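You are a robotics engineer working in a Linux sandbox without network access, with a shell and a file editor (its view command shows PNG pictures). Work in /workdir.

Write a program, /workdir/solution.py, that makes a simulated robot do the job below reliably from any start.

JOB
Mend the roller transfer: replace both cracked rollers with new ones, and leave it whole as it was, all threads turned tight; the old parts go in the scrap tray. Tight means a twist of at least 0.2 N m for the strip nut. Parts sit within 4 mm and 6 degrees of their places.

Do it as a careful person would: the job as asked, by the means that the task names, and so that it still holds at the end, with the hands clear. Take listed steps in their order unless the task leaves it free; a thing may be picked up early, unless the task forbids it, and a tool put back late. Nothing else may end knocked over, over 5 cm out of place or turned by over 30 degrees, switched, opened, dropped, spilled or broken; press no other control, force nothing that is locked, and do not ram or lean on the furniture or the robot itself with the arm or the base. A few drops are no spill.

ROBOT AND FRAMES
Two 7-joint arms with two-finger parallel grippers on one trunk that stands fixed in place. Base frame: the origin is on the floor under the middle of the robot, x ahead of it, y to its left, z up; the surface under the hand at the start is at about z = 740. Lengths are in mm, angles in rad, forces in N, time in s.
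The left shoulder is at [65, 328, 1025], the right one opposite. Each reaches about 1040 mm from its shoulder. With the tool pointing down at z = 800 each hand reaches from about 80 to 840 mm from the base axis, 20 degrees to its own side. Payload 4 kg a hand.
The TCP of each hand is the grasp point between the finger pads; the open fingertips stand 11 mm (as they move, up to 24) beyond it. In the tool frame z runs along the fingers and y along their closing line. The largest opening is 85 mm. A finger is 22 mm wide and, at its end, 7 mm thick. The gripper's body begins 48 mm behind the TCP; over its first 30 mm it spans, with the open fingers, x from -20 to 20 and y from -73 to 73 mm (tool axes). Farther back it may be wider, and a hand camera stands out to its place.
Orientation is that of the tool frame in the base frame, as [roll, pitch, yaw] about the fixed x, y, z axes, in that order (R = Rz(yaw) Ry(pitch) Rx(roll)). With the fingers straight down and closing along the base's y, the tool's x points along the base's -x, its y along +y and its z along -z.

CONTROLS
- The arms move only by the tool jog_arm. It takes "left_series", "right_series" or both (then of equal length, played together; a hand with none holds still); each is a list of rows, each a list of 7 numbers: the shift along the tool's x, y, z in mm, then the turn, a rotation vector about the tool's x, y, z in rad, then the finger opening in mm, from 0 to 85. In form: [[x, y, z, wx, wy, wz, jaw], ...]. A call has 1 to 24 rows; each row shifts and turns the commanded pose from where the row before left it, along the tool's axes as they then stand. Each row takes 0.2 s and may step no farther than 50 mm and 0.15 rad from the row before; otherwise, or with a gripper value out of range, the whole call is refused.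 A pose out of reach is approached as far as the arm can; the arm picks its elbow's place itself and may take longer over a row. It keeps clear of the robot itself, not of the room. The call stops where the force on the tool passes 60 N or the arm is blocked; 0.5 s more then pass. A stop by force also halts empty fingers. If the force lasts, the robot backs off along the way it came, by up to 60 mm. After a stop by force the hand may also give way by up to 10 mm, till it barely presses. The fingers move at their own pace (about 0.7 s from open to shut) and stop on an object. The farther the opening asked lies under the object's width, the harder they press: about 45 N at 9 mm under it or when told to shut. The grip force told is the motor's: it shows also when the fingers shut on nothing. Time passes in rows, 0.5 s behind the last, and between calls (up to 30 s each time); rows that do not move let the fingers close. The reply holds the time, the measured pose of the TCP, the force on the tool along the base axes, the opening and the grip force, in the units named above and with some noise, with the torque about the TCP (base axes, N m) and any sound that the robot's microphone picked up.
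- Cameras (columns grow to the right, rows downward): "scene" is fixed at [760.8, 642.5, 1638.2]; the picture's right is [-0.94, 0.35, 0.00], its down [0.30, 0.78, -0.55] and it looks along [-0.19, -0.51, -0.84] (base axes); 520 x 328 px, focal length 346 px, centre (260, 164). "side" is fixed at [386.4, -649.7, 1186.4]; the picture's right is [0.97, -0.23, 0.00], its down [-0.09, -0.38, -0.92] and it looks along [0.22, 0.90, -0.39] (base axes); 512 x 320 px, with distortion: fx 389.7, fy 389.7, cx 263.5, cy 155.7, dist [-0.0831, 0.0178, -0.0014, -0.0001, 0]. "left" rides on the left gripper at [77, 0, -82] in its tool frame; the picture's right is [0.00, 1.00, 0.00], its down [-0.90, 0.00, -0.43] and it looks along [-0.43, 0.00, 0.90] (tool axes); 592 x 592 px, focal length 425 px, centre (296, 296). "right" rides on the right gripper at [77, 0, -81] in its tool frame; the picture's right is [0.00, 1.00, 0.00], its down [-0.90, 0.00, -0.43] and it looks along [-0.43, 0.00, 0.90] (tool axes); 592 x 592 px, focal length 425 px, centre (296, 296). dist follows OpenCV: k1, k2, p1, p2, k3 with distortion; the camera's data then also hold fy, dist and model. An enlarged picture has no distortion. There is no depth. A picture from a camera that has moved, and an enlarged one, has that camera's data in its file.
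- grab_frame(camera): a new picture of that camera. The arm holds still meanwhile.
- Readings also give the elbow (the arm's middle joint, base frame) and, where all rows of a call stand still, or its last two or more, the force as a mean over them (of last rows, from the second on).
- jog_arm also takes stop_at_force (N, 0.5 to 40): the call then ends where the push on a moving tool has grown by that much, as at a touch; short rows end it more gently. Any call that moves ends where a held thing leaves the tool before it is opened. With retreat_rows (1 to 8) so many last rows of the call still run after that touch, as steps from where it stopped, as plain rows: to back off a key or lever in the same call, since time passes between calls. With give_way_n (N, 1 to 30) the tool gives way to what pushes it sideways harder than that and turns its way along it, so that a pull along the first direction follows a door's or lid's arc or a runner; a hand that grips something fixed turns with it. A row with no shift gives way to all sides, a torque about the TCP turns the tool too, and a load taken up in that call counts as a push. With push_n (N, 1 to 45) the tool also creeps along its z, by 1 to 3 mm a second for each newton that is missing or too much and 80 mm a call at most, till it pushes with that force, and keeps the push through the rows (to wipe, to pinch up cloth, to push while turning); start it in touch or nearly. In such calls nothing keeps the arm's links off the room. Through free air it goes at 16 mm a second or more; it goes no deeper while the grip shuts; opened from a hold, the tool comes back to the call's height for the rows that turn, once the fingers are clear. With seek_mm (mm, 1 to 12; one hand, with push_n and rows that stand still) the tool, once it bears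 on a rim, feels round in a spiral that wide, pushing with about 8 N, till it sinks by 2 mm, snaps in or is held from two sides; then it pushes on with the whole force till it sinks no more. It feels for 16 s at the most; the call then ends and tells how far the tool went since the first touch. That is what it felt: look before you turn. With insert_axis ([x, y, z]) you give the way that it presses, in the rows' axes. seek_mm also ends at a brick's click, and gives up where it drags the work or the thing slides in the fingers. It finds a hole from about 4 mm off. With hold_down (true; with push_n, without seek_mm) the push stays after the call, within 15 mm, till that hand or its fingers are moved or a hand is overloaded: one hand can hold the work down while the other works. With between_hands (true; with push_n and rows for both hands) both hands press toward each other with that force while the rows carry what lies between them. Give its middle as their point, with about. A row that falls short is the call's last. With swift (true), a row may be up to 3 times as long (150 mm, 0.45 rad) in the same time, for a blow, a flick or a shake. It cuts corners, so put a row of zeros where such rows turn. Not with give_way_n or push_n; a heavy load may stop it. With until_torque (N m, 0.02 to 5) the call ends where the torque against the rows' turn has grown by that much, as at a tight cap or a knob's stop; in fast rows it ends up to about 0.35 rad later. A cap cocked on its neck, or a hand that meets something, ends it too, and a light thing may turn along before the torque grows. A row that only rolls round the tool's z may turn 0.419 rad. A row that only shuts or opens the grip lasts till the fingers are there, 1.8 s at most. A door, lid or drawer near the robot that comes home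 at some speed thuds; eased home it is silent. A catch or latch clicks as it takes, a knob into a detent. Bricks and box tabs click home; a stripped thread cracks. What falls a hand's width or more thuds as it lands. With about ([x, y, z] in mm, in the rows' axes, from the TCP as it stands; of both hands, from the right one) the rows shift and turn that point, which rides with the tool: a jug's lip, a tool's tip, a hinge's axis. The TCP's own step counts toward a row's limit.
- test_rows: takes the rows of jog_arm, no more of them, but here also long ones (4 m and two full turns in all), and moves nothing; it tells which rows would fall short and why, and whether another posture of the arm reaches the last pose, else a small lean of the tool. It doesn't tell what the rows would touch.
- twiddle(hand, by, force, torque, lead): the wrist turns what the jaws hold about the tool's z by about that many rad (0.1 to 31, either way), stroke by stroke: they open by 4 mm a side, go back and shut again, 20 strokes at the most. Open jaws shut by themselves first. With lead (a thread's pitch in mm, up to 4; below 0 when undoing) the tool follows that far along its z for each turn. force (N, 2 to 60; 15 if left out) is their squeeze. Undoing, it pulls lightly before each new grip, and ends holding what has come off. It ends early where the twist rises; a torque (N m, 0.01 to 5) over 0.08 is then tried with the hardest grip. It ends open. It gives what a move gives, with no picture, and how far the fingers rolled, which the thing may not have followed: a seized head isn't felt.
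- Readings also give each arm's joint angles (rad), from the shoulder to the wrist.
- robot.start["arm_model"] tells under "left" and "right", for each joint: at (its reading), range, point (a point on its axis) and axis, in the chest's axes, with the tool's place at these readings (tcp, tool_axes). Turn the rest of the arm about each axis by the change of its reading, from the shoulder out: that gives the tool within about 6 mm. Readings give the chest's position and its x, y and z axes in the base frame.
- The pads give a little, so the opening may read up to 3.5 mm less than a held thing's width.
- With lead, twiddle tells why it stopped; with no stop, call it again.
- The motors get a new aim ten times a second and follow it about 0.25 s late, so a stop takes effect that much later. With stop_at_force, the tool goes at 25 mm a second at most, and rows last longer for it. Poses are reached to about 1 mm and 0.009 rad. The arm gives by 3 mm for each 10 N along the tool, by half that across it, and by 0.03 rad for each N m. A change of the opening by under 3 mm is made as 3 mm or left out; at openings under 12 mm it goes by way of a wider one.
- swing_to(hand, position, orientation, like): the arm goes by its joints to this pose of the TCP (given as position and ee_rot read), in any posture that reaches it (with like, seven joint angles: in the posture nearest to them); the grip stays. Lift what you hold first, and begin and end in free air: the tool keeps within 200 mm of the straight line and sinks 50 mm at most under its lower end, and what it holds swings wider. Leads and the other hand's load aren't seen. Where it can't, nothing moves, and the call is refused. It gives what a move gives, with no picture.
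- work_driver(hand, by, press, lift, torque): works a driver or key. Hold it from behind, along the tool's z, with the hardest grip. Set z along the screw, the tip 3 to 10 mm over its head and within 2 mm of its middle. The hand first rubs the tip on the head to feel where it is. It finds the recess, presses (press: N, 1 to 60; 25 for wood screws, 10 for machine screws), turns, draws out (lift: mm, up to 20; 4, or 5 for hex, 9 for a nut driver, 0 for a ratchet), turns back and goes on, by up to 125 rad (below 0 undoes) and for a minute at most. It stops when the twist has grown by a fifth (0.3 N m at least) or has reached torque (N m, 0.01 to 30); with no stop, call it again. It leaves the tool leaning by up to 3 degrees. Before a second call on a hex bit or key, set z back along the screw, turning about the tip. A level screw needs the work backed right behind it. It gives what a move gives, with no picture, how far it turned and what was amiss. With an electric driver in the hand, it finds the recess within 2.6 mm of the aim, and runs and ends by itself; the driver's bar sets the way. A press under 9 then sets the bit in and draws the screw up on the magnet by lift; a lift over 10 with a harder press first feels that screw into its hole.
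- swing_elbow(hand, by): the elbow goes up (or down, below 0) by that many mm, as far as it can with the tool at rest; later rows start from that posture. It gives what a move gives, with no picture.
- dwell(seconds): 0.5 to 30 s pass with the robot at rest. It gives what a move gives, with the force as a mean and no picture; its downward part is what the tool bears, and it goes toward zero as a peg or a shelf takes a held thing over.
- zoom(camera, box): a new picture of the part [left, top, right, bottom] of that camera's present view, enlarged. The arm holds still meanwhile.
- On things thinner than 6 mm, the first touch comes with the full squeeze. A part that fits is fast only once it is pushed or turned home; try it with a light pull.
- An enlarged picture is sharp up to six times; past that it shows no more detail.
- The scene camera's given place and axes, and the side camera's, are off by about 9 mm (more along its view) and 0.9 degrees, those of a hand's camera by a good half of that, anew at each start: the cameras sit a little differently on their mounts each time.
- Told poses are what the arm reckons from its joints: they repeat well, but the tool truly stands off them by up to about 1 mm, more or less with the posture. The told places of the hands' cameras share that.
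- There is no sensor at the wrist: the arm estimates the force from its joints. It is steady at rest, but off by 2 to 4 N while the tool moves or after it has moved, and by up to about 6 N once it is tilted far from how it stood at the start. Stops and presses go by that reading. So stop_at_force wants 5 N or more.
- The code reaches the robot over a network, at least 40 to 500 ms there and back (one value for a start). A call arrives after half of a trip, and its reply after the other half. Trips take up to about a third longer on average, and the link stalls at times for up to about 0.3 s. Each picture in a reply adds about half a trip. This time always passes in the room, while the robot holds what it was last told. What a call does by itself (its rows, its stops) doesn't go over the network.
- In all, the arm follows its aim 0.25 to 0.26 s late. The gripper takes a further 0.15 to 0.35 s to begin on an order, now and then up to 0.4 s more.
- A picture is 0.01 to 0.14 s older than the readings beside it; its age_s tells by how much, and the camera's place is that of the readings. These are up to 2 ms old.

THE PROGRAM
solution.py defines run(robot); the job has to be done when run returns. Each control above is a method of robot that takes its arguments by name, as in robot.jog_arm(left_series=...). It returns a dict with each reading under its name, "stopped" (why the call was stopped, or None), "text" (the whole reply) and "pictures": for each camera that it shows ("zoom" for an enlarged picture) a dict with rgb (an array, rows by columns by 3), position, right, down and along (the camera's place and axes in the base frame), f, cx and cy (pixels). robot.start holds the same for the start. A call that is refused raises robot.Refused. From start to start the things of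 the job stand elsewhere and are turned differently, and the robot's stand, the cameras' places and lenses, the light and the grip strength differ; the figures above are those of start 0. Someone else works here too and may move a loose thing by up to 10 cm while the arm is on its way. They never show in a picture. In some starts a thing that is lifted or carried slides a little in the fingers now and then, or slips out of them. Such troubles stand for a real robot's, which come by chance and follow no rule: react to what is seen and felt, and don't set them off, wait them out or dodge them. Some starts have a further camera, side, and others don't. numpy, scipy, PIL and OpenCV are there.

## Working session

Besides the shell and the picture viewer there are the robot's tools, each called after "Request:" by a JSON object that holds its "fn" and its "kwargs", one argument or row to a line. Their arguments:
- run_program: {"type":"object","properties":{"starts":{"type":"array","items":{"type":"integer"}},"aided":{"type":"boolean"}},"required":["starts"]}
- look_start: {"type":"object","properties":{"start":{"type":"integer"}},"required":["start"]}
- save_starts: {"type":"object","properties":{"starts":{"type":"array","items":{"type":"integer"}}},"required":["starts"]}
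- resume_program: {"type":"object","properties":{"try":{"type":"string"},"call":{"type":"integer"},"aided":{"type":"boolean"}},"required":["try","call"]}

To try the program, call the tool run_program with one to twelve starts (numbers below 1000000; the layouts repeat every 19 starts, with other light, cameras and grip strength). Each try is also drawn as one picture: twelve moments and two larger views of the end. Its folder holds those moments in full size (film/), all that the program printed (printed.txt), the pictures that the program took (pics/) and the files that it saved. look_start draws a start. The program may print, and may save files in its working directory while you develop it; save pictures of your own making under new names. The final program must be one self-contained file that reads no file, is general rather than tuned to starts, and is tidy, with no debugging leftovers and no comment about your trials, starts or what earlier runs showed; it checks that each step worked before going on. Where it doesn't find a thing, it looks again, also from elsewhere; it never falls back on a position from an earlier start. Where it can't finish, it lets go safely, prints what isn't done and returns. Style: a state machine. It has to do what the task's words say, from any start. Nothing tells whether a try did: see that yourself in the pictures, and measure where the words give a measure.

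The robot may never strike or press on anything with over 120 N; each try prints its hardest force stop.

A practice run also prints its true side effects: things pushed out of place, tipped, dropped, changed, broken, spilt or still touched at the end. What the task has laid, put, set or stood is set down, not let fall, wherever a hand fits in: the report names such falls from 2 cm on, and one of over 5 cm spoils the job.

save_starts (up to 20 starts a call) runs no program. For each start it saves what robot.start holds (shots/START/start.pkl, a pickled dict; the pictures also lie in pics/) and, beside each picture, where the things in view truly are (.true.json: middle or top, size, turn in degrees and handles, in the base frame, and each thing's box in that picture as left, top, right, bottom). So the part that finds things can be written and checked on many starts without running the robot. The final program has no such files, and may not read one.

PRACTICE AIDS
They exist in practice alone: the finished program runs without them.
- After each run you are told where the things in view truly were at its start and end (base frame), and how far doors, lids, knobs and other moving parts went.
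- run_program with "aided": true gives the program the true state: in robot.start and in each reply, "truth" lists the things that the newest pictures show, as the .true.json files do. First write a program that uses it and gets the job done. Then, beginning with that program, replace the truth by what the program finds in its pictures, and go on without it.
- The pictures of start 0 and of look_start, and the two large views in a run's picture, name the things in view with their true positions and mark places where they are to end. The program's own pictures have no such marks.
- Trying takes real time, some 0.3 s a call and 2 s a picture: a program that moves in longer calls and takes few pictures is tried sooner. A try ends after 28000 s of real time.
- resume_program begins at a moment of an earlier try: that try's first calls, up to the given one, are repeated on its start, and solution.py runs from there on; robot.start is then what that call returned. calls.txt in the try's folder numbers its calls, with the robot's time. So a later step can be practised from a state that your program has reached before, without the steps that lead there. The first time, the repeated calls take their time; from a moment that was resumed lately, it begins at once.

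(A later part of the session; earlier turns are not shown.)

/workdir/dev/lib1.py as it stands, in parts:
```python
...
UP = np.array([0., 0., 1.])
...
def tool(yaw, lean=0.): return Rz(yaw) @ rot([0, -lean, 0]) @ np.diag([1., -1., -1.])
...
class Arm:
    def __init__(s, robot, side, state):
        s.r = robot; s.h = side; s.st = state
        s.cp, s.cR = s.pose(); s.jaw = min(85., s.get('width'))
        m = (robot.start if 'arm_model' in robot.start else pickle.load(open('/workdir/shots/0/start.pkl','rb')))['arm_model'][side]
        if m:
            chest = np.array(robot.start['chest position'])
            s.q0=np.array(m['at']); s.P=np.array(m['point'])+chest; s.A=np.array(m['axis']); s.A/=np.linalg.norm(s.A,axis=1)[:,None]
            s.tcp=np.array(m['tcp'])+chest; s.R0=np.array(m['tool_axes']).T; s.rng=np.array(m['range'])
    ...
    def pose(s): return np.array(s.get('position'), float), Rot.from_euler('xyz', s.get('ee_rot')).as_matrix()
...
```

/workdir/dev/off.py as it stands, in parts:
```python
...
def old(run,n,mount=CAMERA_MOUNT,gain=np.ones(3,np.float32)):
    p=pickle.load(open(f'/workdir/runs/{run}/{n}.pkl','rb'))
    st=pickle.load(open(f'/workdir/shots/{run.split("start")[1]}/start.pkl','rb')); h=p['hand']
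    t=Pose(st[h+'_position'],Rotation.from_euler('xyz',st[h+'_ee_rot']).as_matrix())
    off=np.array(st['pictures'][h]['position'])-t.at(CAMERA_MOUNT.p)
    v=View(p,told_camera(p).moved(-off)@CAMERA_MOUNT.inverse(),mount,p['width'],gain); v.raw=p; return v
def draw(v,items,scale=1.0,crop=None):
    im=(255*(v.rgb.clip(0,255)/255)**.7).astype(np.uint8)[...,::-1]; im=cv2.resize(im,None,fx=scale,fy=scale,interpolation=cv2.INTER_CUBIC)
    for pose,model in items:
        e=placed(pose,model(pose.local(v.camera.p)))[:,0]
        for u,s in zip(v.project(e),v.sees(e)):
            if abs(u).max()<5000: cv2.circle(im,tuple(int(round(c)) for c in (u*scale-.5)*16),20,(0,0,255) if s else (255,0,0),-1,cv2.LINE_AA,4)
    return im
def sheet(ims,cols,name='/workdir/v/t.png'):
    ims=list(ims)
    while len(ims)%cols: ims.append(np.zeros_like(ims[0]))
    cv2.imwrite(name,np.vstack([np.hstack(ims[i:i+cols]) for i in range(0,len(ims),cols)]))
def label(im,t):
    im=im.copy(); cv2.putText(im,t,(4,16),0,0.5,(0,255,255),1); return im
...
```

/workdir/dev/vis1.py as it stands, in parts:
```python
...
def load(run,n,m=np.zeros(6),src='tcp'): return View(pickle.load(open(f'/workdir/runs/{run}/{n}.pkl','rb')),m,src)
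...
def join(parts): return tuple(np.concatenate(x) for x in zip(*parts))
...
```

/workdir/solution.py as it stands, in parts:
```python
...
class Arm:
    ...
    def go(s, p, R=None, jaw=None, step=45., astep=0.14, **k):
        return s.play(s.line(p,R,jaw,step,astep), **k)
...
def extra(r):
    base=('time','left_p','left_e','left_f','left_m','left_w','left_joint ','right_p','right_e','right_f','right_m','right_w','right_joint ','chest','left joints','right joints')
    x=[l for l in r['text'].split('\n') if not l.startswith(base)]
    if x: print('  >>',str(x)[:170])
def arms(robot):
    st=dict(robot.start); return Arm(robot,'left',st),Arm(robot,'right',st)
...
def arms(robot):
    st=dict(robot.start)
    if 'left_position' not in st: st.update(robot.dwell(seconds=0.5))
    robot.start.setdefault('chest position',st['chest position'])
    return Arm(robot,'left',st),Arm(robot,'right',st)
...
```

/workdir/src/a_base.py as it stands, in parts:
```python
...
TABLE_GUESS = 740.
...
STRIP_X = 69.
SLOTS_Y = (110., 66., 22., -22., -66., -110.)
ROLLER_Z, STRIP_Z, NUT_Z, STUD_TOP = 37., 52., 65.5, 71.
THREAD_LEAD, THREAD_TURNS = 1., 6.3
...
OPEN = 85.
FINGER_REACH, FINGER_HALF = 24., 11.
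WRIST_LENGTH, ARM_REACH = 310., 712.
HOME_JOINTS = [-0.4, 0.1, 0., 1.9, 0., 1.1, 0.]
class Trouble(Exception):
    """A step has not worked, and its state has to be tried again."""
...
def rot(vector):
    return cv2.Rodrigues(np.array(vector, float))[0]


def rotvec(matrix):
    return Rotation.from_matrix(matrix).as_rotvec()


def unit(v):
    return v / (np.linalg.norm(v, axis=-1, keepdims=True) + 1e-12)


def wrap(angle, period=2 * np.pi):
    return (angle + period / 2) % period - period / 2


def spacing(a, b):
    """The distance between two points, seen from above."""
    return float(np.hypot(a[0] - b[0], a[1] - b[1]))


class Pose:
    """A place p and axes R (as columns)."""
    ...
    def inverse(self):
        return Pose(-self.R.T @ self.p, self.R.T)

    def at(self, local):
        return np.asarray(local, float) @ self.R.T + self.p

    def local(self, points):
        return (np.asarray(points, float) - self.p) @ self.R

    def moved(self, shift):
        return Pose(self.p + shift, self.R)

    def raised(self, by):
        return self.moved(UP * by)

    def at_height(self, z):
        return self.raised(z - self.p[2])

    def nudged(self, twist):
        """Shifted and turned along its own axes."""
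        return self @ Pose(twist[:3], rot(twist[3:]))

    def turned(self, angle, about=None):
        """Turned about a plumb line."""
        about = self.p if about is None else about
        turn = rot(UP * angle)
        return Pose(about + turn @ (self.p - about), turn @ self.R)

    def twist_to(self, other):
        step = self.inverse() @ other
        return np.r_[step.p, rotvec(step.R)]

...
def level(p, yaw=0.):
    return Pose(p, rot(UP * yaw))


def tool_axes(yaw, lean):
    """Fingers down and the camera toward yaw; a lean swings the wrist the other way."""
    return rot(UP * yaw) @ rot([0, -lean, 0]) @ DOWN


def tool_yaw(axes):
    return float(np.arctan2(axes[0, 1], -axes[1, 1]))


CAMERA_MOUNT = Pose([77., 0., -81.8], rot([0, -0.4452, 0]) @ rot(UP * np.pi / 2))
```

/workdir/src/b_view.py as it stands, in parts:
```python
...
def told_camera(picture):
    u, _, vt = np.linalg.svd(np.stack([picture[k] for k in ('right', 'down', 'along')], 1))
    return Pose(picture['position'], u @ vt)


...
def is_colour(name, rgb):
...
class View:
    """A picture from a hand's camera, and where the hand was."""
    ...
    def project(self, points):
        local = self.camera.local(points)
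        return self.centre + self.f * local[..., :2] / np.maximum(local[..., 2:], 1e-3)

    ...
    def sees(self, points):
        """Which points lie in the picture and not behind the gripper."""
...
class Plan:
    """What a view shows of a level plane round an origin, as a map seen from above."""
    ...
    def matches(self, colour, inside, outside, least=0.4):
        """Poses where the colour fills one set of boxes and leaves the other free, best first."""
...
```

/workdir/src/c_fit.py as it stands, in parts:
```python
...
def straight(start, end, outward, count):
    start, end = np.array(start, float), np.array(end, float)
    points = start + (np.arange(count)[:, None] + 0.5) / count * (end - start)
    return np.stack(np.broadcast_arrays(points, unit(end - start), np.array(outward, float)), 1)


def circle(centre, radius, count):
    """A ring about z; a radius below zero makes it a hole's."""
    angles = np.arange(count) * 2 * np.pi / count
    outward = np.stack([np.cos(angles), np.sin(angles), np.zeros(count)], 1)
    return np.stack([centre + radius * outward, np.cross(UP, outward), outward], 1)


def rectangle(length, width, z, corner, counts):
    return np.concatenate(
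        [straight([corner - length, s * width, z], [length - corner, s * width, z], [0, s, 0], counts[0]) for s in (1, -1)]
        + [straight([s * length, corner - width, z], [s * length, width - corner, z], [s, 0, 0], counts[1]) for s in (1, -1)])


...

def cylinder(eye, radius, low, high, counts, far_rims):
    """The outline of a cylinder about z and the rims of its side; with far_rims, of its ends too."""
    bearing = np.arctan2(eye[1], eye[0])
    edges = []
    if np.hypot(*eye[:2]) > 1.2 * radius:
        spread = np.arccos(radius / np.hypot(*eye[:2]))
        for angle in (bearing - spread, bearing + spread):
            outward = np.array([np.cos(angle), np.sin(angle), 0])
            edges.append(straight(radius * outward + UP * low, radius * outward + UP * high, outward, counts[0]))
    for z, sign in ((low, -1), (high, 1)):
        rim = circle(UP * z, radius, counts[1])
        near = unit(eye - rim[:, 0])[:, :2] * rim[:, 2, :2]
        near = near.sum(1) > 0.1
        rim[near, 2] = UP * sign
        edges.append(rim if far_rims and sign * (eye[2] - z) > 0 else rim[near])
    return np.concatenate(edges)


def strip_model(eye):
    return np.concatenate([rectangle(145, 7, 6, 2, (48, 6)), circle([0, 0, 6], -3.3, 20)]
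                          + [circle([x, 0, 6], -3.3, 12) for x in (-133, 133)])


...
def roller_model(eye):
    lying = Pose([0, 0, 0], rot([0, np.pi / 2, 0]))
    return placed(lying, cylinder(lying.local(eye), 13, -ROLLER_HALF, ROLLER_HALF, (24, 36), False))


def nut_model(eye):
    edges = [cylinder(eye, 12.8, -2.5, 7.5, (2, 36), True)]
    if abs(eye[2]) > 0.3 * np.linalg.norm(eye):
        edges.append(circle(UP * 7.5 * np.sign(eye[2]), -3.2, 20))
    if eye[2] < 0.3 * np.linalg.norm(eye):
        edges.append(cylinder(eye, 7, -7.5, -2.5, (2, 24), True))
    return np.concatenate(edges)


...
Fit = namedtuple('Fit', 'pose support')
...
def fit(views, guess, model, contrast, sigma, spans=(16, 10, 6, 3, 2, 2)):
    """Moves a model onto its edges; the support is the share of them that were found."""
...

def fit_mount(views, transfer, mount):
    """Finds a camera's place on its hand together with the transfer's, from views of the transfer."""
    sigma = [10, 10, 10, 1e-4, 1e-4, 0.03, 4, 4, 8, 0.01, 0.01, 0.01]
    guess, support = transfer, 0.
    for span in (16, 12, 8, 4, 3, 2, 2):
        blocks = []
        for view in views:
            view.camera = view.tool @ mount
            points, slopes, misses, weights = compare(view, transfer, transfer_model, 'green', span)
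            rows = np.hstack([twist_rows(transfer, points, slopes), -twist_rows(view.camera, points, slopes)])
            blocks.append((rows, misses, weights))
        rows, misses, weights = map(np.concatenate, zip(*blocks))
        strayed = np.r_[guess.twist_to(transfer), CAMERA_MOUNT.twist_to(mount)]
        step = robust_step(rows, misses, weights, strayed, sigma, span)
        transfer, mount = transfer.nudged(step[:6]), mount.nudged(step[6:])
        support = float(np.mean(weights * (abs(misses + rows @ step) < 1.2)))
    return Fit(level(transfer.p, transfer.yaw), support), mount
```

```bash
cd /workdir; cat >> dev/off.py <<'E'
def mounts():
    return {k:(Pose(a,b),g,Pose(c,d)) for k,(a,b,g,c,d) in pickle.load(open('/workdir/dev/m2.pkl','rb')).items()}
def true(v,name,near):
    c=[t for t in v.raw['truth'] if t['name']==name and 'centre' in t]
    t=min(c,key=lambda t:np.linalg.norm(np.array(t['centre'])-near)); return t
E
cat > /tmp/a.py <<'E'
exec(open('/workdir/dev/off.py').read())
M=mounts(); ims=[]
def get(run,n): m,g,f=M[run[-1]]; return old(run,n,m,g)
# roller length
v=get('009_start9','bare0'); v2=get('009_start9','bare1'); f=M['9'][2]
for ROLLER_HALF in (57,58,59,60,61):
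    print(ROLLER_HALF,[ (lambda r:(f.local(r.pose.p).round(1).tolist(),round(r.support,2)))(fit([v,v2],f@Pose([0,y,37]),roller_model,'white',[2,2,2,1e-4,.01,.01],(4,3,2,2))) for y in (22,-110)])
ROLLER_HALF=59
def held(v,p,R): return Pose(p,R)
for run,n,lean in (('009_start9','held0',0),('009_start9','heldz0',0),('009_start9','heldz1',0),('009_start4','heldz0',0),('009_start4','heldz1',0),('009_start2','heldz0',0),('010_start4','ub0',0),('010_start4','ub1',0)):
    v=get(run,n); g=level(v.tool.at([0,0,20]),tool_yaw(v.tool.R))
    for d in ([0,0,0],[2,0,-2],[-3,0,0]):
        r=fit([v],g.nudged(np.r_[d,0,0,0]),nut_model,None,[4,1,3,.005,.08,1e-4]); t=true(v,'strip nut',g.p)
        print(run,n,g.twist_to(r.pose)*[1,1,1,57,57,57],round(r.support,2),r.pose.p-t['centre'],t['tilt'])
    ims.append(label(draw(v,[(r.pose,nut_model)],480/v.rgb.shape[0]),n))
for run,n in (('009_start9','sh0'),('009_start9','sg1'),('009_start4','sh1'),('010_start4','th0'),('010_start4','tb0'),('010_start4','th1')):
    v=get(run,n); g=level(v.tool.at([0,0,20])-UP,tool_yaw(v.tool.R))
    for d in ([0,0,0],[2,0,-2],[-3,0,0]):
        r=fit([v],g.nudged(np.r_[d,0,0,0]),strip_model,'green',[4,1,3,.005,.08,.01]); t=true(v,'guide strip',g.p)
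        print(run,n,g.twist_to(r.pose)*[1,1,1,57,57,57],round(r.support,2),r.pose.p-t['centre'],t['tilt'])
    ims.append(label(draw(v,[(r.pose,strip_model)],480/v.rgb.shape[0]),n))
for run,n in (('010_start4','ch0'),('010_start4','ct1')):
    v=get(run,n); g=level(v.tool.at([0,0,18]),tool_yaw(v.tool.R))
    if n=='ct1': g=g.nudged([0,0,0,0,-.2,0])
    for d in ([0,0,0],[2,0,-2],[-3,0,0]):
        r=fit([v],g.nudged(np.r_[d,0,0,0]),roller_model,None,[4,1,3,1e-4,.08,.01]); t=true(v,'cracked roller',g.p)
        print(run,n,g.twist_to(r.pose)*[1,1,1,57,57,57],round(r.support,2),r.pose.p-t['centre'],t['tilt'])
    ims.append(label(draw(v,[(r.pose,roller_model)],480/v.rgb.shape[0]),n))
sheet(ims,4)
E
python3 /tmp/a.py
```

```text
57 [([2.1, 21.6, 39.8], 0.91), ([2.0, -109.7, 38.4], 0.67)]
58 [([1.3, 21.7, 38.7], 0.9), ([0.9, -109.9, 37.9], 0.79)]
59 [([0.5, 21.8, 37.6], 0.91), ([0.0, -110.7, 36.7], 0.83)]
60 [([-0.4, 21.9, 36.4], 0.99), ([-0.6, -111.1, 35.9], 0.82)]
61 [([0.4, 21.8, 36.9], 0.86), ([-1.2, -111.6, 35.1], 0.8)]
009_start9 held0 [-0.7   0.32 -1.08  0.   -0.06 -0.  ] 0.92 [-1.07  0.89 -0.16] 0
009_start9 held0 [-0.77  0.32 -1.16  0.    0.08  0.  ] 0.9 [-1.13  0.9  -0.24] 0
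009_start9 held0 [-0.75  0.32 -1.14  0.    0.03  0.  ] 0.9 [-1.12  0.89 -0.22] 0
009_start9 heldz0 [-0.3   0.3  -0.52  0.11 -0.32  0.  ] 0.67 [-0.56  0.9   0.4 ] 0
009_start9 heldz0 [ 5.6   0.13  3.36 -0.04  6.58 -0.  ] 0.13 [5.34 0.75 4.28] 0
009_start9 heldz0 [-0.3   0.3  -0.53  0.11 -0.32  0.  ] 0.69 [-0.57  0.9   0.4 ] 0
009_start9 heldz1 [-0.12  0.28  0.09  0.01 -0.21 -0.  ] 0.69 [-0.63  0.5   1.  ] 0
009_start9 heldz1 [-3.42  0.21 -9.01  0.14 16.09 -0.02] 0.15 [-3.93  0.41 -8.1 ] 0
009_start9 heldz1 [-0.18  0.28  0.02  0.03 -0.09 -0.  ] 0.71 [-0.69  0.51  0.93] 0
009_start4 heldz0 [-0.57 -0.23 -1.05  0.02 -0.41 -0.  ] 0.69 [ 0.02 -0.45 -1.19] 0
009_start4 heldz0 [ 1.9  -0.28  2.01 -0.02 23.63  0.01] 0.3 [ 2.5  -0.48  1.87] 0
009_start4 heldz0 [-0.59 -0.23 -1.08  0.02 -0.4  -0.  ] 0.69 [ 0.   -0.45 -1.21] 0
009_start4 heldz1 [ 1.03 -0.24 -0.98 -0.05 -0.57  0.  ] 0.61 [ 0.15 -0.3  -0.41] 0
009_start4 heldz1 [ 1.02 -0.24 -1.   -0.05 -0.57  0.  ] 0.61 [ 0.14 -0.29 -0.43] 0
009_start4 heldz1 [-5.95 -0.54 -1.94 -0.01 -0.06 -0.  ] 0.22 [-6.82 -0.64 -1.37] 0
009_start2 heldz0 [-0.29 -0.23 -0.87  0.03 -0.75  0.  ] 0.61 [-0.79 -0.31 -0.52] 0
009_start2 heldz0 [ 4.6  -0.24  4.07 -0.03 17.37  0.01] 0.27 [ 4.11 -0.31  4.42] 0
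009_start2 heldz0 [-0.31 -0.23 -0.89  0.04 -0.73  0.  ] 0.61 [-0.81 -0.3  -0.54] 0
010_start4 ub0 [ 1.05 -0.14 -1.79  0.05  0.11 -0.  ] 0.93 [ 0.29 -1.47 -0.29] 1
010_start4 ub0 [ 1.04 -0.14 -1.81  0.05  0.12 -0.  ] 0.93 [ 0.3  -1.48 -0.31] 1
010_start4 ub0 [ -6.38  -0.32  -7.37   0.03 -19.17  -0.  ] 0.41 [ 1.76 -8.76 -5.86] 1
010_start4 ub1 [-0.09 -0.19 -1.02  0.02  0.81  0.  ] 0.97 [ 0.65 -1.56 -0.92] 1
010_start4 ub1 [-0.1  -0.18 -1.05  0.02  0.83 -0.  ] 0.97 [ 0.65 -1.58 -0.94] 1
010_start4 ub1 [-0.11 -0.18 -1.06  0.02  0.83 -0.  ] 0.97 [ 0.65 -1.59 -0.95] 1
009_start9 sh0 [-0.64  0.28  0.82 -0.   -0.21  0.05] 0.79 [ 0.25 -0.15  0.65] 0
009_start9 sh0 [-0.65  0.28  0.75 -0.   -0.33  0.05] 0.79 [ 0.25 -0.14  0.58] 0
009_start9 sh0 [-0.63  0.28  0.82 -0.   -0.2   0.05] 0.79 [ 0.25 -0.15  0.65] 0
009_start9 sg1 [ 0.24  0.24  2.89 -0.    0.07 -0.03] 0.77 [-0.05 -0.03  2.61] 0
009_start9 sg1 [ 0.23  0.25  2.8  -0.    0.   -0.03] 0.76 [-0.05 -0.01  2.52] 0
009_start9 sg1 [ 0.23  0.24  2.87 -0.    0.05 -0.03] 0.77 [-0.05 -0.02  2.59] 0
009_start4 sh1 [ 1.7  -0.07  2.02  0.   -0.13 -0.19] 0.85 [ 0.69 -1.38  1.05] 0
009_start4 sh1 [ 1.68 -0.06  1.93  0.   -0.19 -0.19] 0.85 [ 0.69 -1.36  0.96] 0
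009_start4 sh1 [ 1.72 -0.06  2.08  0.   -0.19 -0.19] 0.85 [ 0.69 -1.4   1.11] 0
010_start4 th0 [ 2.18 -0.11 -1.31  0.   -0.28  0.16] 0.81 [ 0.3  -0.69 -1.14] 0
010_start4 th0 [ 2.16 -0.11 -1.4   0.   -0.31  0.16] 0.81 [ 0.3  -0.67 -1.23] 0
010_start4 th0 [ 2.17 -0.11 -1.35  0.   -0.28  0.16] 0.81 [ 0.3  -0.68 -1.18] 0
010_start4 tb0 [ 2.66 -0.05  0.64  0.01  0.06  0.14] 0.81 [ 0.28 -1.67  1.17] 0
010_start4 tb0 [ 2.63 -0.05  0.52  0.01 -0.02  0.14] 0.81 [ 0.28 -1.65  1.05] 0
010_start4 tb0 [ 2.64 -0.05  0.59  0.01  0.02  0.14] 0.81 [ 0.28 -1.66  1.12] 0
010_start4 th1 [ 1.25 -0.13 -1.74  0.   -0.27  0.04] 0.81 [-0.06 -0.82 -1.43] 0
010_start4 th1 [ 1.23 -0.13 -1.83  0.   -0.33  0.04] 0.81 [-0.06 -0.8  -1.52] 0
010_start4 th1 [ 1.25 -0.13 -1.77  0.   -0.29  0.04] 0.81 [-0.06 -0.82 -1.46] 0
010_start4 ch0 [ 0.91 -0.18  0.59 -0.   -0.23  0.18] 0.88 [ 0.63 -0.48  0.44] 0
010_start4 ch0 [ 4.37 -0.17 -0.19  0.   -2.11  0.16] 0.77 [ 4.09 -0.49 -0.35] 0
010_start4 ch0 [ 0.9  -0.18  0.59 -0.   -0.23  0.18] 0.88 [ 0.62 -0.48  0.43] 0
010_start4 ct1 [-1.32  0.46 -3.87  0.    4.85  0.6 ] 0.76 [ 1.37  0.7  -5.65] 11
010_start4 ct1 [-0.17  0.38 -3.17  0.    4.89  0.61] 0.76 [ 1.63 -0.26 -4.73] 11
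010_start4 ct1 [-2.66  0.49 -4.29 -0.    4.33  0.56] 0.79 [ 1.    1.87 -6.32] 11
```

View /workdir/v/t.png

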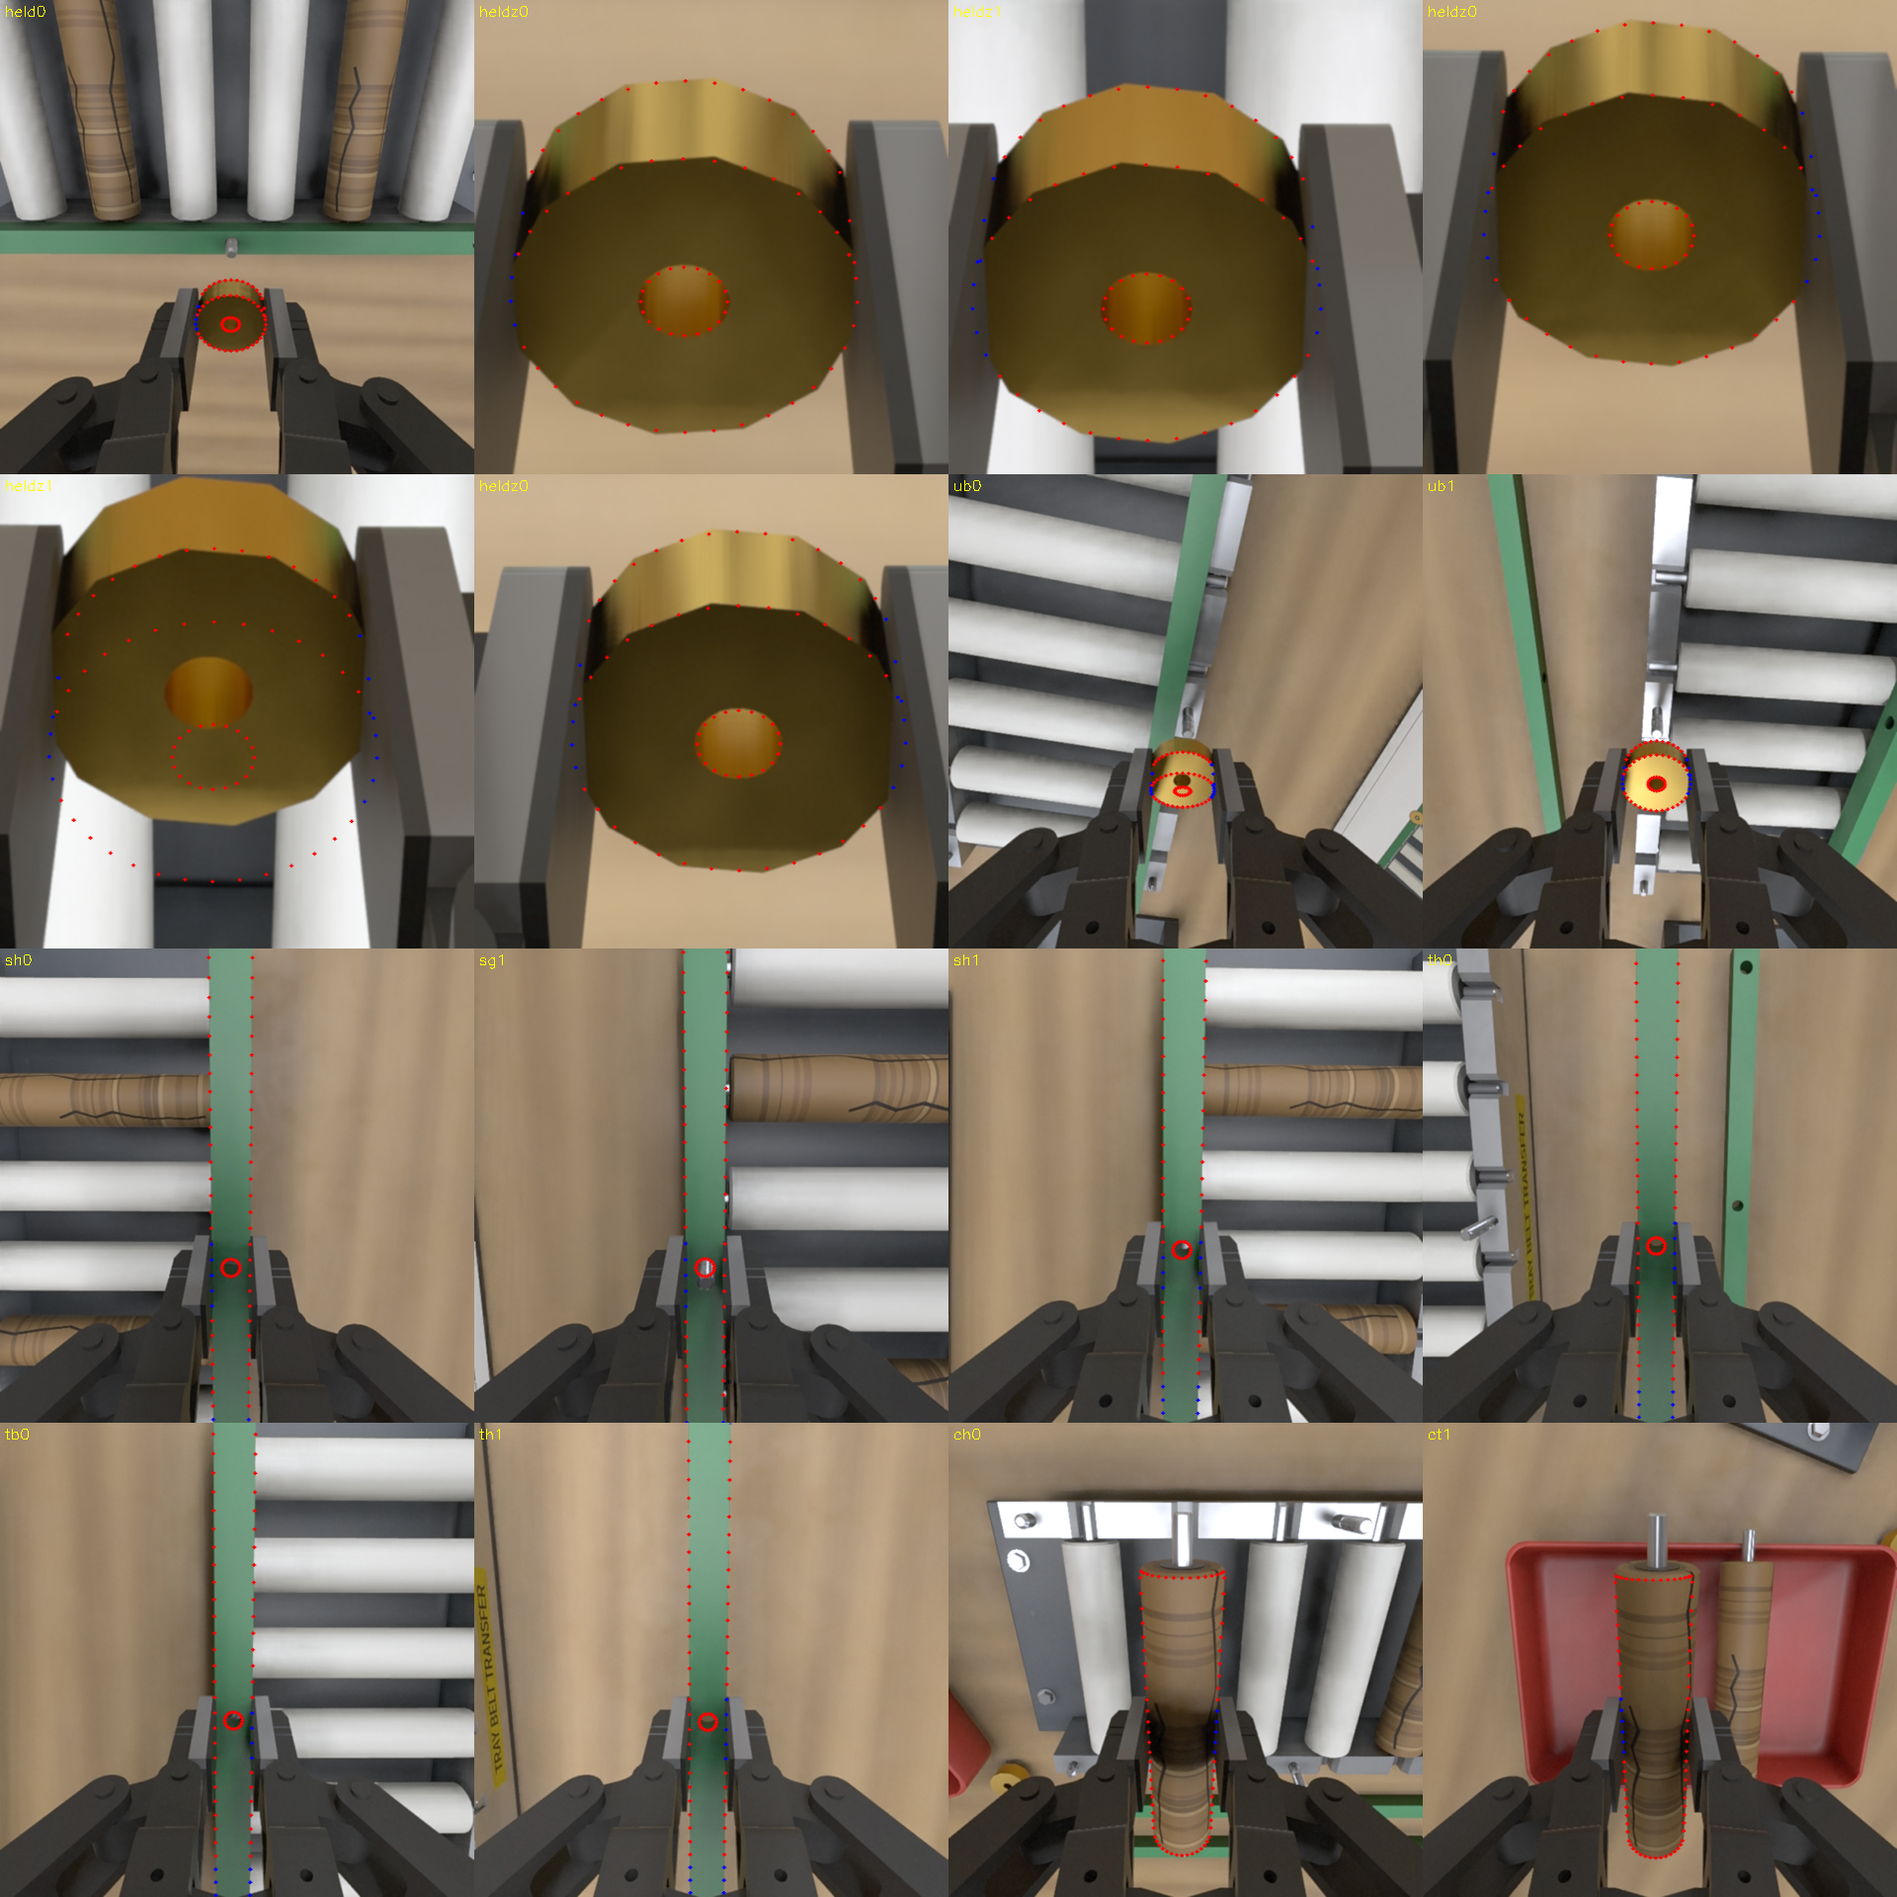

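```bash
cd /workdir; python3 - <<'E'
import pickle,numpy as np
for s in (0,5):
    st=pickle.load(open(f'shots/{s}/start.pkl','rb'))
    for h in('left','right'): print(np.round(st['arm_model'][h]['point'],0).tolist(), st['arm_model'][h]['range'], st['chest position'])
import re
s=open('src/c_fit.py').read()
a=s.index('def circle'); b=s.index('def rectangle')
s=s[:a]+'''def circle(centre, radius, count, flats=None):
    """A ring about z, round or with flats; a radius below zero makes it a hole's."""
    angles = (np.arange(count) + 0.5) * 2 * np.pi / count
    aside = wrap(angles, 2 * np.pi / flats) if flats else np.zeros(count)
    outward = np.stack([np.cos(angles - aside), np.sin(angles - aside), np.zeros(count)], 1)
    along = np.cross(UP, outward)
    return np.stack([centre + radius * (outward + np.tan(aside)[:, None] * along), along, outward], 1)


'''+s[b:]
a=s.index('def cylinder'); b=s.index('def strip_model')
s=s[:a]+'''def cylinder(eye, radius, low, high, counts, ends=True, flats=None):
    """The outline of a cylinder about z and the rims of its side; with ends, all round the nearer end."""
    edges = []
    if np.hypot(*eye[:2]) > 1.2 * radius:
        spread = np.arccos(radius / np.hypot(*eye[:2]))
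        for angle in np.arctan2(eye[1], eye[0]) + np.array([-spread, spread]):
            outward = np.array([np.cos(angle), np.sin(angle), 0])
            edges.append(straight(radius * outward + UP * low, radius * outward + UP * high, outward, counts[0]))
    for z, sign in ((low, -1), (high, 1)):
        rim = circle(UP * z, radius, counts[1], flats)
        facing = (unit(eye - rim[:, 0]) * rim[:, 2]).sum(1) > 0.1
        rim[facing, 2] = UP * sign
        edges.append(rim if ends and sign * (eye[2] - z) > 0 else rim[facing])
    return np.concatenate(edges)


'''+s[b:]
s=s.replace("13, -ROLLER_HALF, ROLLER_HALF, (24, 36), False)","13, -59.5, 59.5, (24, 36), ends=False)")
s=s.replace("cylinder(eye, 12.8, -2.5, 7.5, (2, 36), True)","cylinder(eye, 12.56, -2.5, 7.5, (1, 48), flats=12)")
s=s.replace("cylinder(eye, 7, -7.5, -2.5, (2, 24), True)","cylinder(eye, 7, -7.5, -2.5, (2, 24))")
s=s.replace("rectangle(145, 7, 6, 2, (48, 6))","rectangle(145, 7, 6, 2, (72, 6))")
s=s.replace('''def fit_mount(''','''def best_fit(views, guesses, model, contrast, sigma, good=0.93):
    """The fit with the most support, from several guesses; a good one ends the search."""
    best = Fit(guesses[0], 0.)
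    for guess in guesses:
        best = max(best, fit(views, guess, model, contrast, sigma), key=lambda found: found.support)
        if best.support >= good:
            break
    return best


def fit_mount(''')
open('src/c_fit.py','w').write(s)
E
cat > /tmp/a.py <<'E'
exec(open('/workdir/dev/off.py').read())
M=mounts(); ims=[]
def get(run,n): m,g,f=M[run[-1]]; return old(run,n,m,g)
for run,n,lean in (('009_start9','held0',0),('009_start9','heldz0',0),('009_start9','heldz1',0),('009_start4','heldz0',0),('009_start4','heldz1',0),('009_start2','heldz0',0),('010_start4','ub0',0),('010_start4','ub1',0)):
    v=get(run,n); g=level(v.tool.at([0,0,20]),tool_yaw(v.tool.R))
    for a in (0,.17,.35):
        r=fit([v],g,nut_model,None,[4,1,3,.005,.08,.2]) if a==0 else fit([v],g.turned(a),nut_model,None,[4,1,3,.005,.08,.2]); t=true(v,'strip nut',g.p)
        print(run,n,g.twist_to(r.pose)*[1,1,1,57,57,57],round(r.support,2),r.pose.p-t['centre'],t['tilt'])
    ims.append(label(draw(v,[(r.pose,nut_model)],480/v.rgb.shape[0]),n))
sheet(ims,4)
E
python3 /tmp/a.py
```

```text
[[60.0, 330.0, -128.0], [65.0, 328.0, 0.0], [133.0, 445.0, 161.0], [192.0, 561.0, 326.0], [341.0, 418.0, 349.0], [419.0, 347.0, 358.0], [419.0, 347.0, 191.0]] [[-3.05433, 3.05433], [-2.19911, 2.19911], [-3.05433, 3.05433], [0.03491, 2.53073], [-3.05433, 3.05433], [-2.04204, 2.04204], [-3.05433, 3.05433]] [-0.2, -0.0, 1024.8]
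[[60.0, -330.0, -128.0], [61.0, -335.0, 0.0], [137.0, -323.0, 196.0], [207.0, -299.0, 393.0], [366.0, -168.0, 359.0], [448.0, -104.0, 341.0], [448.0, -104.0, 173.0]] [[-3.05433, 3.05433], [-2.19911, 2.19911], [-3.05433, 3.05433], [0.03491, 2.53073], [-3.05433, 3.05433], [-2.04204, 2.04204], [-3.05433, 3.05433]] [-0.2, -0.0, 1024.8]
[[60.0, 330.0, -128.0], [60.0, 335.0, 0.0], [122.0, 337.0, 201.0], [181.0, 327.0, 403.0], [348.0, 210.0, 360.0], [434.0, 153.0, 337.0], [434.0, 153.0, 170.0]] [[-3.05433, 3.05433], [-2.19911, 2.19911], [-3.05433, 3.05433], [0.03491, 2.53073], [-3.05433, 3.05433], [-2.04204, 2.04204], [-3.05433, 3.05433]] [-0.2, 0.1, 1024.6]
[[60.0, -330.0, -128.0], [58.0, -335.0, 0.0], [117.0, -367.0, 200.0], [174.0, -388.0, 401.0], [335.0, -256.0, 385.0], [418.0, -191.0, 376.0], [418.0, -191.0, 209.0]] [[-3.05433, 3.05433], [-2.19911, 2.19911], [-3.05433, 3.05433], [0.03491, 2.53073], [-3.05433, 3.05433], [-2.04204, 2.04204], [-3.05433, 3.05433]] [-0.2, 0.1, 1024.6]
009_start9 held0 [ 0.17  0.29  0.02  0.   -0.02  5.59] 0.94 [-0.19  0.87  0.94] 0
009_start9 held0 [ 0.17  0.29  0.02  0.   -0.01  5.66] 0.93 [-0.19  0.87  0.94] 0
009_start9 held0 [ 0.22  0.29  0.08  0.01 -0.08 35.22] 0.93 [-0.15  0.87  1.  ] 0
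009_start9 heldz0 [ 0.69  0.28  0.69  0.14 -0.09  5.24] 0.97 [0.42 0.88 1.61] 0
009_start9 heldz0 [ 0.69  0.28  0.69  0.15 -0.09  5.25] 0.97 [0.42 0.88 1.61] 0
009_start9 heldz0 [ 1.79  0.24  2.05  0.09  0.2  20.75] 0.64 [1.53 0.86 2.98] 0
009_start9 heldz1 [ 0.65  0.27  1.05 -0.01 -0.05 -7.38] 0.95 [0.14 0.5  1.96] 0
009_start9 heldz1 [ 0.69  0.26  1.09 -0.04 -0.09 22.44] 0.95 [0.18 0.49 2.  ] 0
009_start9 heldz1 [ 0.64  0.27  1.04 -0.02 -0.05 22.45] 0.95 [0.13 0.5  1.95] 0
009_start4 heldz0 [ 0.2  -0.18 -0.05  0.19 -0.2  -7.29] 0.93 [ 0.8  -0.39 -0.19] 0
009_start4 heldz0 [ 0.22 -0.18 -0.04  0.17 -0.28 22.5 ] 0.93 [ 0.81 -0.39 -0.18] 0
009_start4 heldz0 [ 0.21 -0.18 -0.04  0.18 -0.28 22.51] 0.93 [ 0.81 -0.39 -0.18] 0
009_start4 heldz1 [ 1.84 -0.18  0.08  0.1  -0.23 -5.89] 0.97 [ 0.96 -0.24  0.65] 0
009_start4 heldz1 [ 1.84 -0.28  0.12  0.09 -0.21 20.47] 0.81 [ 0.96 -0.33  0.69] 0
009_start4 heldz1 [ 1.83 -0.18  0.07  0.09 -0.26 23.92] 0.97 [ 0.95 -0.23  0.64] 0
009_start2 heldz0 [ 0.61 -0.19  0.28  0.14 -0.45 -6.43] 0.99 [ 0.11 -0.27  0.63] 0
009_start2 heldz0 [ 0.62 -0.19  0.3   0.08 -0.5  23.36] 0.96 [ 0.12 -0.26  0.64] 0
009_start2 heldz0 [ 0.61 -0.19  0.29  0.1  -0.5  23.37] 0.97 [ 0.11 -0.26  0.63] 0
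010_start4 ub0 [ 1.76 -0.15 -0.86  0.14  0.47 -7.04] 0.92 [ 0.18 -0.77  0.64] 1
010_start4 ub0 [ 1.86 -0.15 -0.74  0.16  0.26 22.48] 0.94 [ 0.16 -0.68  0.77] 1
010_start4 ub0 [ 1.84 -0.15 -0.76  0.14  0.28 22.6 ] 0.94 [ 0.16 -0.69  0.74] 1
010_start4 ub1 [ 0.81 -0.12  0.18  0.01  1.04 -7.25] 0.96 [ 0.52 -0.68  0.28] 1
010_start4 ub1 [ 0.78 -0.15  0.13 -0.02  0.82 18.19] 0.96 [ 0.56 -0.7   0.23] 1
010_start4 ub1 [ 0.83 -0.14  0.2  -0.1   1.05 22.6 ] 0.97 [ 0.54 -0.65  0.31] 1
```

```bash
cd /workdir; cat > src/d_parts.py <<'E'


# ---------------------------------------------------------------- the parts, and finding them in a view

# width: across the grip; opening: of the fingers round it; rest: its middle over what it lies on;
# tip: how far under its middle the fingertips should go.
Kind = namedtuple('Kind', 'name colour model width opening rest tip')
NUT = Kind('nut', 'brass', nut_model, 25., 38., 7.5, 4.)
STRIP = Kind('strip', 'green', strip_model, 14., 28., 6., 4.)
NEW_ROLLER = Kind('new roller', 'white', roller_model, 26., 37., 13., 6.)
OLD_ROLLER = Kind('cracked roller', 'brown', roller_model, 26., 37., 13., 6.)


class Part:
    """A part and its seat in the transfer. Its state is 'seated', 'loose' or 'done'."""

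    def __init__(self, kind, seat, state):
        self.kind, self.seat, self.state = kind, seat, state
        self.pose = None        # where it was last known to be
        self.felt_seat = None   # where its seat was felt to be as it came off

    def __str__(self):
        return f'{self.kind.name} (x {self.seat.p[0]:+.0f}, y {self.seat.p[1]:+.0f})'


def grasp(kind, lean):
    """The tool's pose in the axes of a part that it holds, the fingers clear of what the part lies on."""
    axes = tool_axes(0, lean)
    tip = min(kind.tip, kind.rest - 2 - FINGER_HALF * abs(np.sin(lean)))
    return Pose(axes[:, 2] * (tip / np.cos(lean) - FINGER_REACH), axes)


def slide_to_height(view, pose, z):
    """The pose at another height that shows in the same place of the picture."""
    way = pose.p - view.camera.p
    return pose.moved(way * (z - pose.p[2]) / way[2])


def spot_nuts(view, table):
    """Where brass of a nut's size shows."""
    mask = cv2.morphologyEx(is_colour('brass', view.rgb).astype(np.uint8), cv2.MORPH_OPEN, np.ones((3, 3)))
    _, _, stats, centres = cv2.connectedComponentsWithStats(mask)
    found = []
    for area, centre in zip(stats[1:, cv2.CC_STAT_AREA], centres[1:]):
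        ray = view.ray(centre + 0.5)
        depth = (table + NUT.rest - view.camera.p[2]) / ray[2]
        if depth > 0 and 120 < area * (depth / view.f) ** 2 < 2500:
            found.append(level(view.camera.p + depth * ray))
    return found


def spot_bars(view, kind, near, radius):
    """Where something of a strip's or a roller's colour and shape shows."""
    length, width = (143., 6.) if kind is STRIP else (58., 10.)
    beside = [(0, s * (kind.width / 2 + 10), length, 3) for s in (1, -1)]
    beyond = [(s * (length + 14), 0, 10, width + 6) for s in (1, -1)]
    return Plan(view, level(near), radius).matches(kind.colour, [(0, 0, length, width)], beside + beyond)


def spot(view, kind, table, near, radius):
    """Rough poses of parts of a kind, as if they lay on the table, the nearest first."""
    if kind is NUT:
        found = spot_nuts(view, table)
    else:
        found = spot_bars(view, kind, [near[0], near[1], table + 13], radius)
    return sorted(found, key=lambda pose: spacing(pose.p, near))


def measure_lying(view, kind, guess, table):
    """Fits a part near a rough pose, on the table or on something that stands there."""
    heights = [guess.p[2]] + [table + kind.rest + z for z in (0, 15, 32, 50)]
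    guesses = [slide_to_height(view, guess, z) for z in heights]
    if kind is NUT:
        return best_fit([view], [pose.turned(yaw) for pose in guesses for yaw in (0, 0.26)],
                        nut_model, None, [8, 8, 12, 0.02, 0.02, 0.2])
    roll = 0.02 if kind is STRIP else 1e-4
    return best_fit([view], guesses, kind.model, kind.colour, [8, 8, 12, roll, 0.08, 0.08])


def find_transfer(view, near):
    """The transfer, known by its two green strips."""
    top = STRIP_Z + STRIP.rest
    plan = Plan(view, level([near[0], near[1], TABLE_GUESS + top]), 320)
    strips = [(x, 0, 6, 145) for x in (-STRIP_X, STRIP_X)]
    beside = [(x + aside, 0, 8, 145) for x in (-STRIP_X, STRIP_X) for aside in (-21, 21)]
    for guess in plan.matches('green', strips, beside, least=0.55):
        found = fit([view], guess.raised(-top), transfer_model, 'green', [10, 10, 12, 1e-4, 1e-4, 0.05])
        if found.support > 0.7:
            return level(found.pose.p, wrap(found.pose.yaw, np.pi))
    return None


def measure_tray(view, guess):
    found = fit([view], guess, tray_model, 'red', [15, 15, 1, 1e-4, 1e-4, 0.1])
    return level(found.pose.p, found.pose.yaw) if found.support > 0.6 else None


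def find_tray(view, near, table):
    plan = Plan(view, level([near[0], near[1], table + 40]), 320)
    round_it = [(0, y, 100, 8) for y in (-82, 82)] + [(x, 0, 8, 70) for x in (-112, 112)]
    for guess in plan.matches('red', [(0, 0, 98, 68)], round_it, least=0.3):
        return guess.raised(-40)
    return None


def slot_colour(view, seat):
    """'white' or 'brown' for the roller in a slot, None if it shows none."""
    points = seat.at([[x, y, 12] for x in range(-50, 51, 4) for y in (-4, 0, 4)])
    rgb = view.colours(points)[view.sees(points)]
    for colour, test in (('white', 'white'), ('brown', 'wood')):
        if len(rgb) > 20 and is_colour(test, rgb).mean() > 0.5:
            return colour
    return None
E
cat > src/e_arm.py <<'E'


# ---------------------------------------------------------------- an arm

class Arm:
    """One arm with its camera. The readings are shared by both arms."""

    def __init__(self, robot, side, readings):
        self.robot, self.side, self.readings = robot, side, readings
        base = robot.start['arm_model'][side]['point'][0]
        self.shoulder = np.array(robot.start['chest position']) + [base[0], base[1], 0]
        self.aim, self.jaw = self.pose, OPEN
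        self.at_home = False
        self.part, self.hold = None, None   # what it holds, and that part's pose in the tool's axes
        self.transfer = None                # the transfer's pose as this arm measures it
        self.mount, self.gain = CAMERA_MOUNT, np.ones(3, np.float32)
        self.camera_offset = told_camera(robot.start['pictures'][side]).p - self.pose.at(CAMERA_MOUNT.p)

    # --- readings

    def read(self, name):
        return self.readings[f'{self.side}_{name}']

    @property
    def pose(self):
        return Pose(self.read('position'), Rotation.from_euler('xyz', self.read('ee_rot')).as_matrix())

    def grips(self, kind):
        return abs(self.read('width') - kind.width) < 4

    # --- reach

    def heading(self, point):
        return float(np.arctan2(point[1] - self.shoulder[1], point[0] - self.shoulder[0]))

    def stretch(self, tool):
        return float(np.linalg.norm(tool.at([0, 0, -WRIST_LENGTH]) - self.shoulder))

    def reaches(self, tool):
        return self.stretch(tool) < ARM_REACH

    def drawn_in(self, tool):
        """The pose, brought toward the shoulder as far as it takes to reach it."""
        while not self.reaches(tool):
            way = self.shoulder - tool.at([0, 0, -WRIST_LENGTH])
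            tool = tool.moved(5 * unit(way * [1, 1, 0]))
        return tool

    def facing(self, pose):
        """Of the two ways round to take a long part, the one with the camera away from the shoulder."""
        return pose if np.cos(pose.yaw - self.heading(pose.p)) >= 0 else pose.turned(np.pi)

    def lean_for(self, kind, poses, least=0.):
        """The least lean with which the hand holds a part at all these poses; None if there is none."""
        for lean in np.arange(least, 0.66, 0.05):
            if all(self.reaches(pose @ grasp(kind, lean)) for pose in poses):
                return float(lean)
        return None

    # --- motion

    def call(self, control, **arguments):
        reply = getattr(self.robot, control)(**arguments)
        self.readings.update(reply)
        return reply

    def swing_home(self):
        """Goes aside, into the posture that leaves the wrist most room to turn."""
        outward = 0.4 * np.sign(self.shoulder[1])
        home = Pose(self.shoulder + rot(UP * outward) @ [320, 0, 20], tool_axes(outward, 0))
        if not self.at_home:
            self.call('swing_to', hand=self.side, position=home.p.tolist(), like=HOME_JOINTS,
                      orientation=Rotation.from_matrix(home.R).as_euler('xyz').tolist())
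            self.aim, self.at_home = self.pose, True

    def play(self, steps, **options):
        """Runs steps of (pose, opening); tells whether they were stopped."""
        self.at_home = False
        for first in range(0, len(steps), 24):
            rows = []
            for pose, self.jaw in steps[first:first + 24]:
                twist = self.aim.twist_to(pose)
                twist = np.r_[twist[:3].round(1), twist[3:].round(3)]
                rows.append([*twist.tolist(), float(self.jaw)])
                self.aim = self.aim.nudged(twist)
            stopped = self.call('jog_arm', **{f'{self.side}_series': rows}, **options)['stopped']
            if stopped:
                self.aim = self.pose
            if self.part and not self.grips(self.part.kind):
                part = self.forget()
                raise Trouble(f'the {part} has slipped out of the fingers')
            if stopped:
                return True
        return False

    def line(self, start, goal, step=45., turn=0.14):
        """Poses along a straight line; the wrist turns the way round that keeps it in its range."""
        yaws = [self.heading(end.p) + wrap(tool_yaw(end.R) - self.heading(end.p)) for end in (start, goal)]
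        tilts = [rot(-UP * yaw) @ end.R for yaw, end in zip(yaws, (start, goal))]
        tilting = rotvec(tilts[1] @ tilts[0].T)
        count = int(max(np.linalg.norm(goal.p - start.p) / step,
                        np.hypot(yaws[1] - yaws[0], np.linalg.norm(tilting)) / turn)) + 1
        return [Pose(start.p + t * (goal.p - start.p),
                     rot(UP * (yaws[0] + t * (yaws[1] - yaws[0]))) @ rot(t * tilting) @ tilts[0])
                for t in np.arange(1, count + 1) / count]

    def move(self, *goals, jaw=None, step=45.):
        """Goes through free air, with a pause at each corner."""
        poses = []
        for goal in goals:
            poses += poses[-1:] + self.line(poses[-1] if poses else self.aim, goal, step)
        stopped = self.play([(pose, self.jaw if jaw is None else jaw) for pose in poses])
        if stopped or np.linalg.norm(self.pose.p - self.aim.p) > 8:
            self.aim = self.pose
            raise Trouble(f'the {self.side} hand did not get where it was sent')

    def travel(self, goal, clear, jaw=None):
        """Goes to a pose, crossing with the TCP no lower than clear."""
        corners = [end.at_height(clear) for end in (self.aim, goal) if end.p[2] < clear - 1]
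        self.move(*corners, goal, jaw=jaw)

    def settle(self, goal):
        """Closes in on a pose more finely than one move does."""
        self.move(goal)
        for _ in range(4):
            miss = self.pose.twist_to(goal)
            if np.linalg.norm(miss[:2]) < 0.3 and np.linalg.norm(miss[3:]) < 0.004:
                break
            self.move(self.aim.nudged(0.7 * miss))
        self.aim = self.pose

    def feel(self, rise, force=7.):
        """Goes straight down (or up) slowly; tells whether it met something."""
        goal = self.aim.raised(rise)
        for _ in range(3):
            before = self.pose.p[2]
            steps = [(pose, self.jaw) for pose in self.line(self.aim, goal, 3.)]
            if not self.play(steps, stop_at_force=force):
                return False
            if abs(self.pose.p[2] - before) < 1 or abs(self.pose.p[2] - goal.p[2]) < 6:
                break
        return True

    def spin(self, start, about, angle, step):
        """Poses that follow a nut on its thread."""
        count = int(abs(angle) / step) + 1
        return [start.turned(angle * t, about).raised(THREAD_LEAD * angle * t / (2 * np.pi))
                for t in np.arange(1, count + 1) / count]

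    # --- the grip

    def set_jaw(self, opening):
        self.play([(self.aim, opening)])

    def forget(self):
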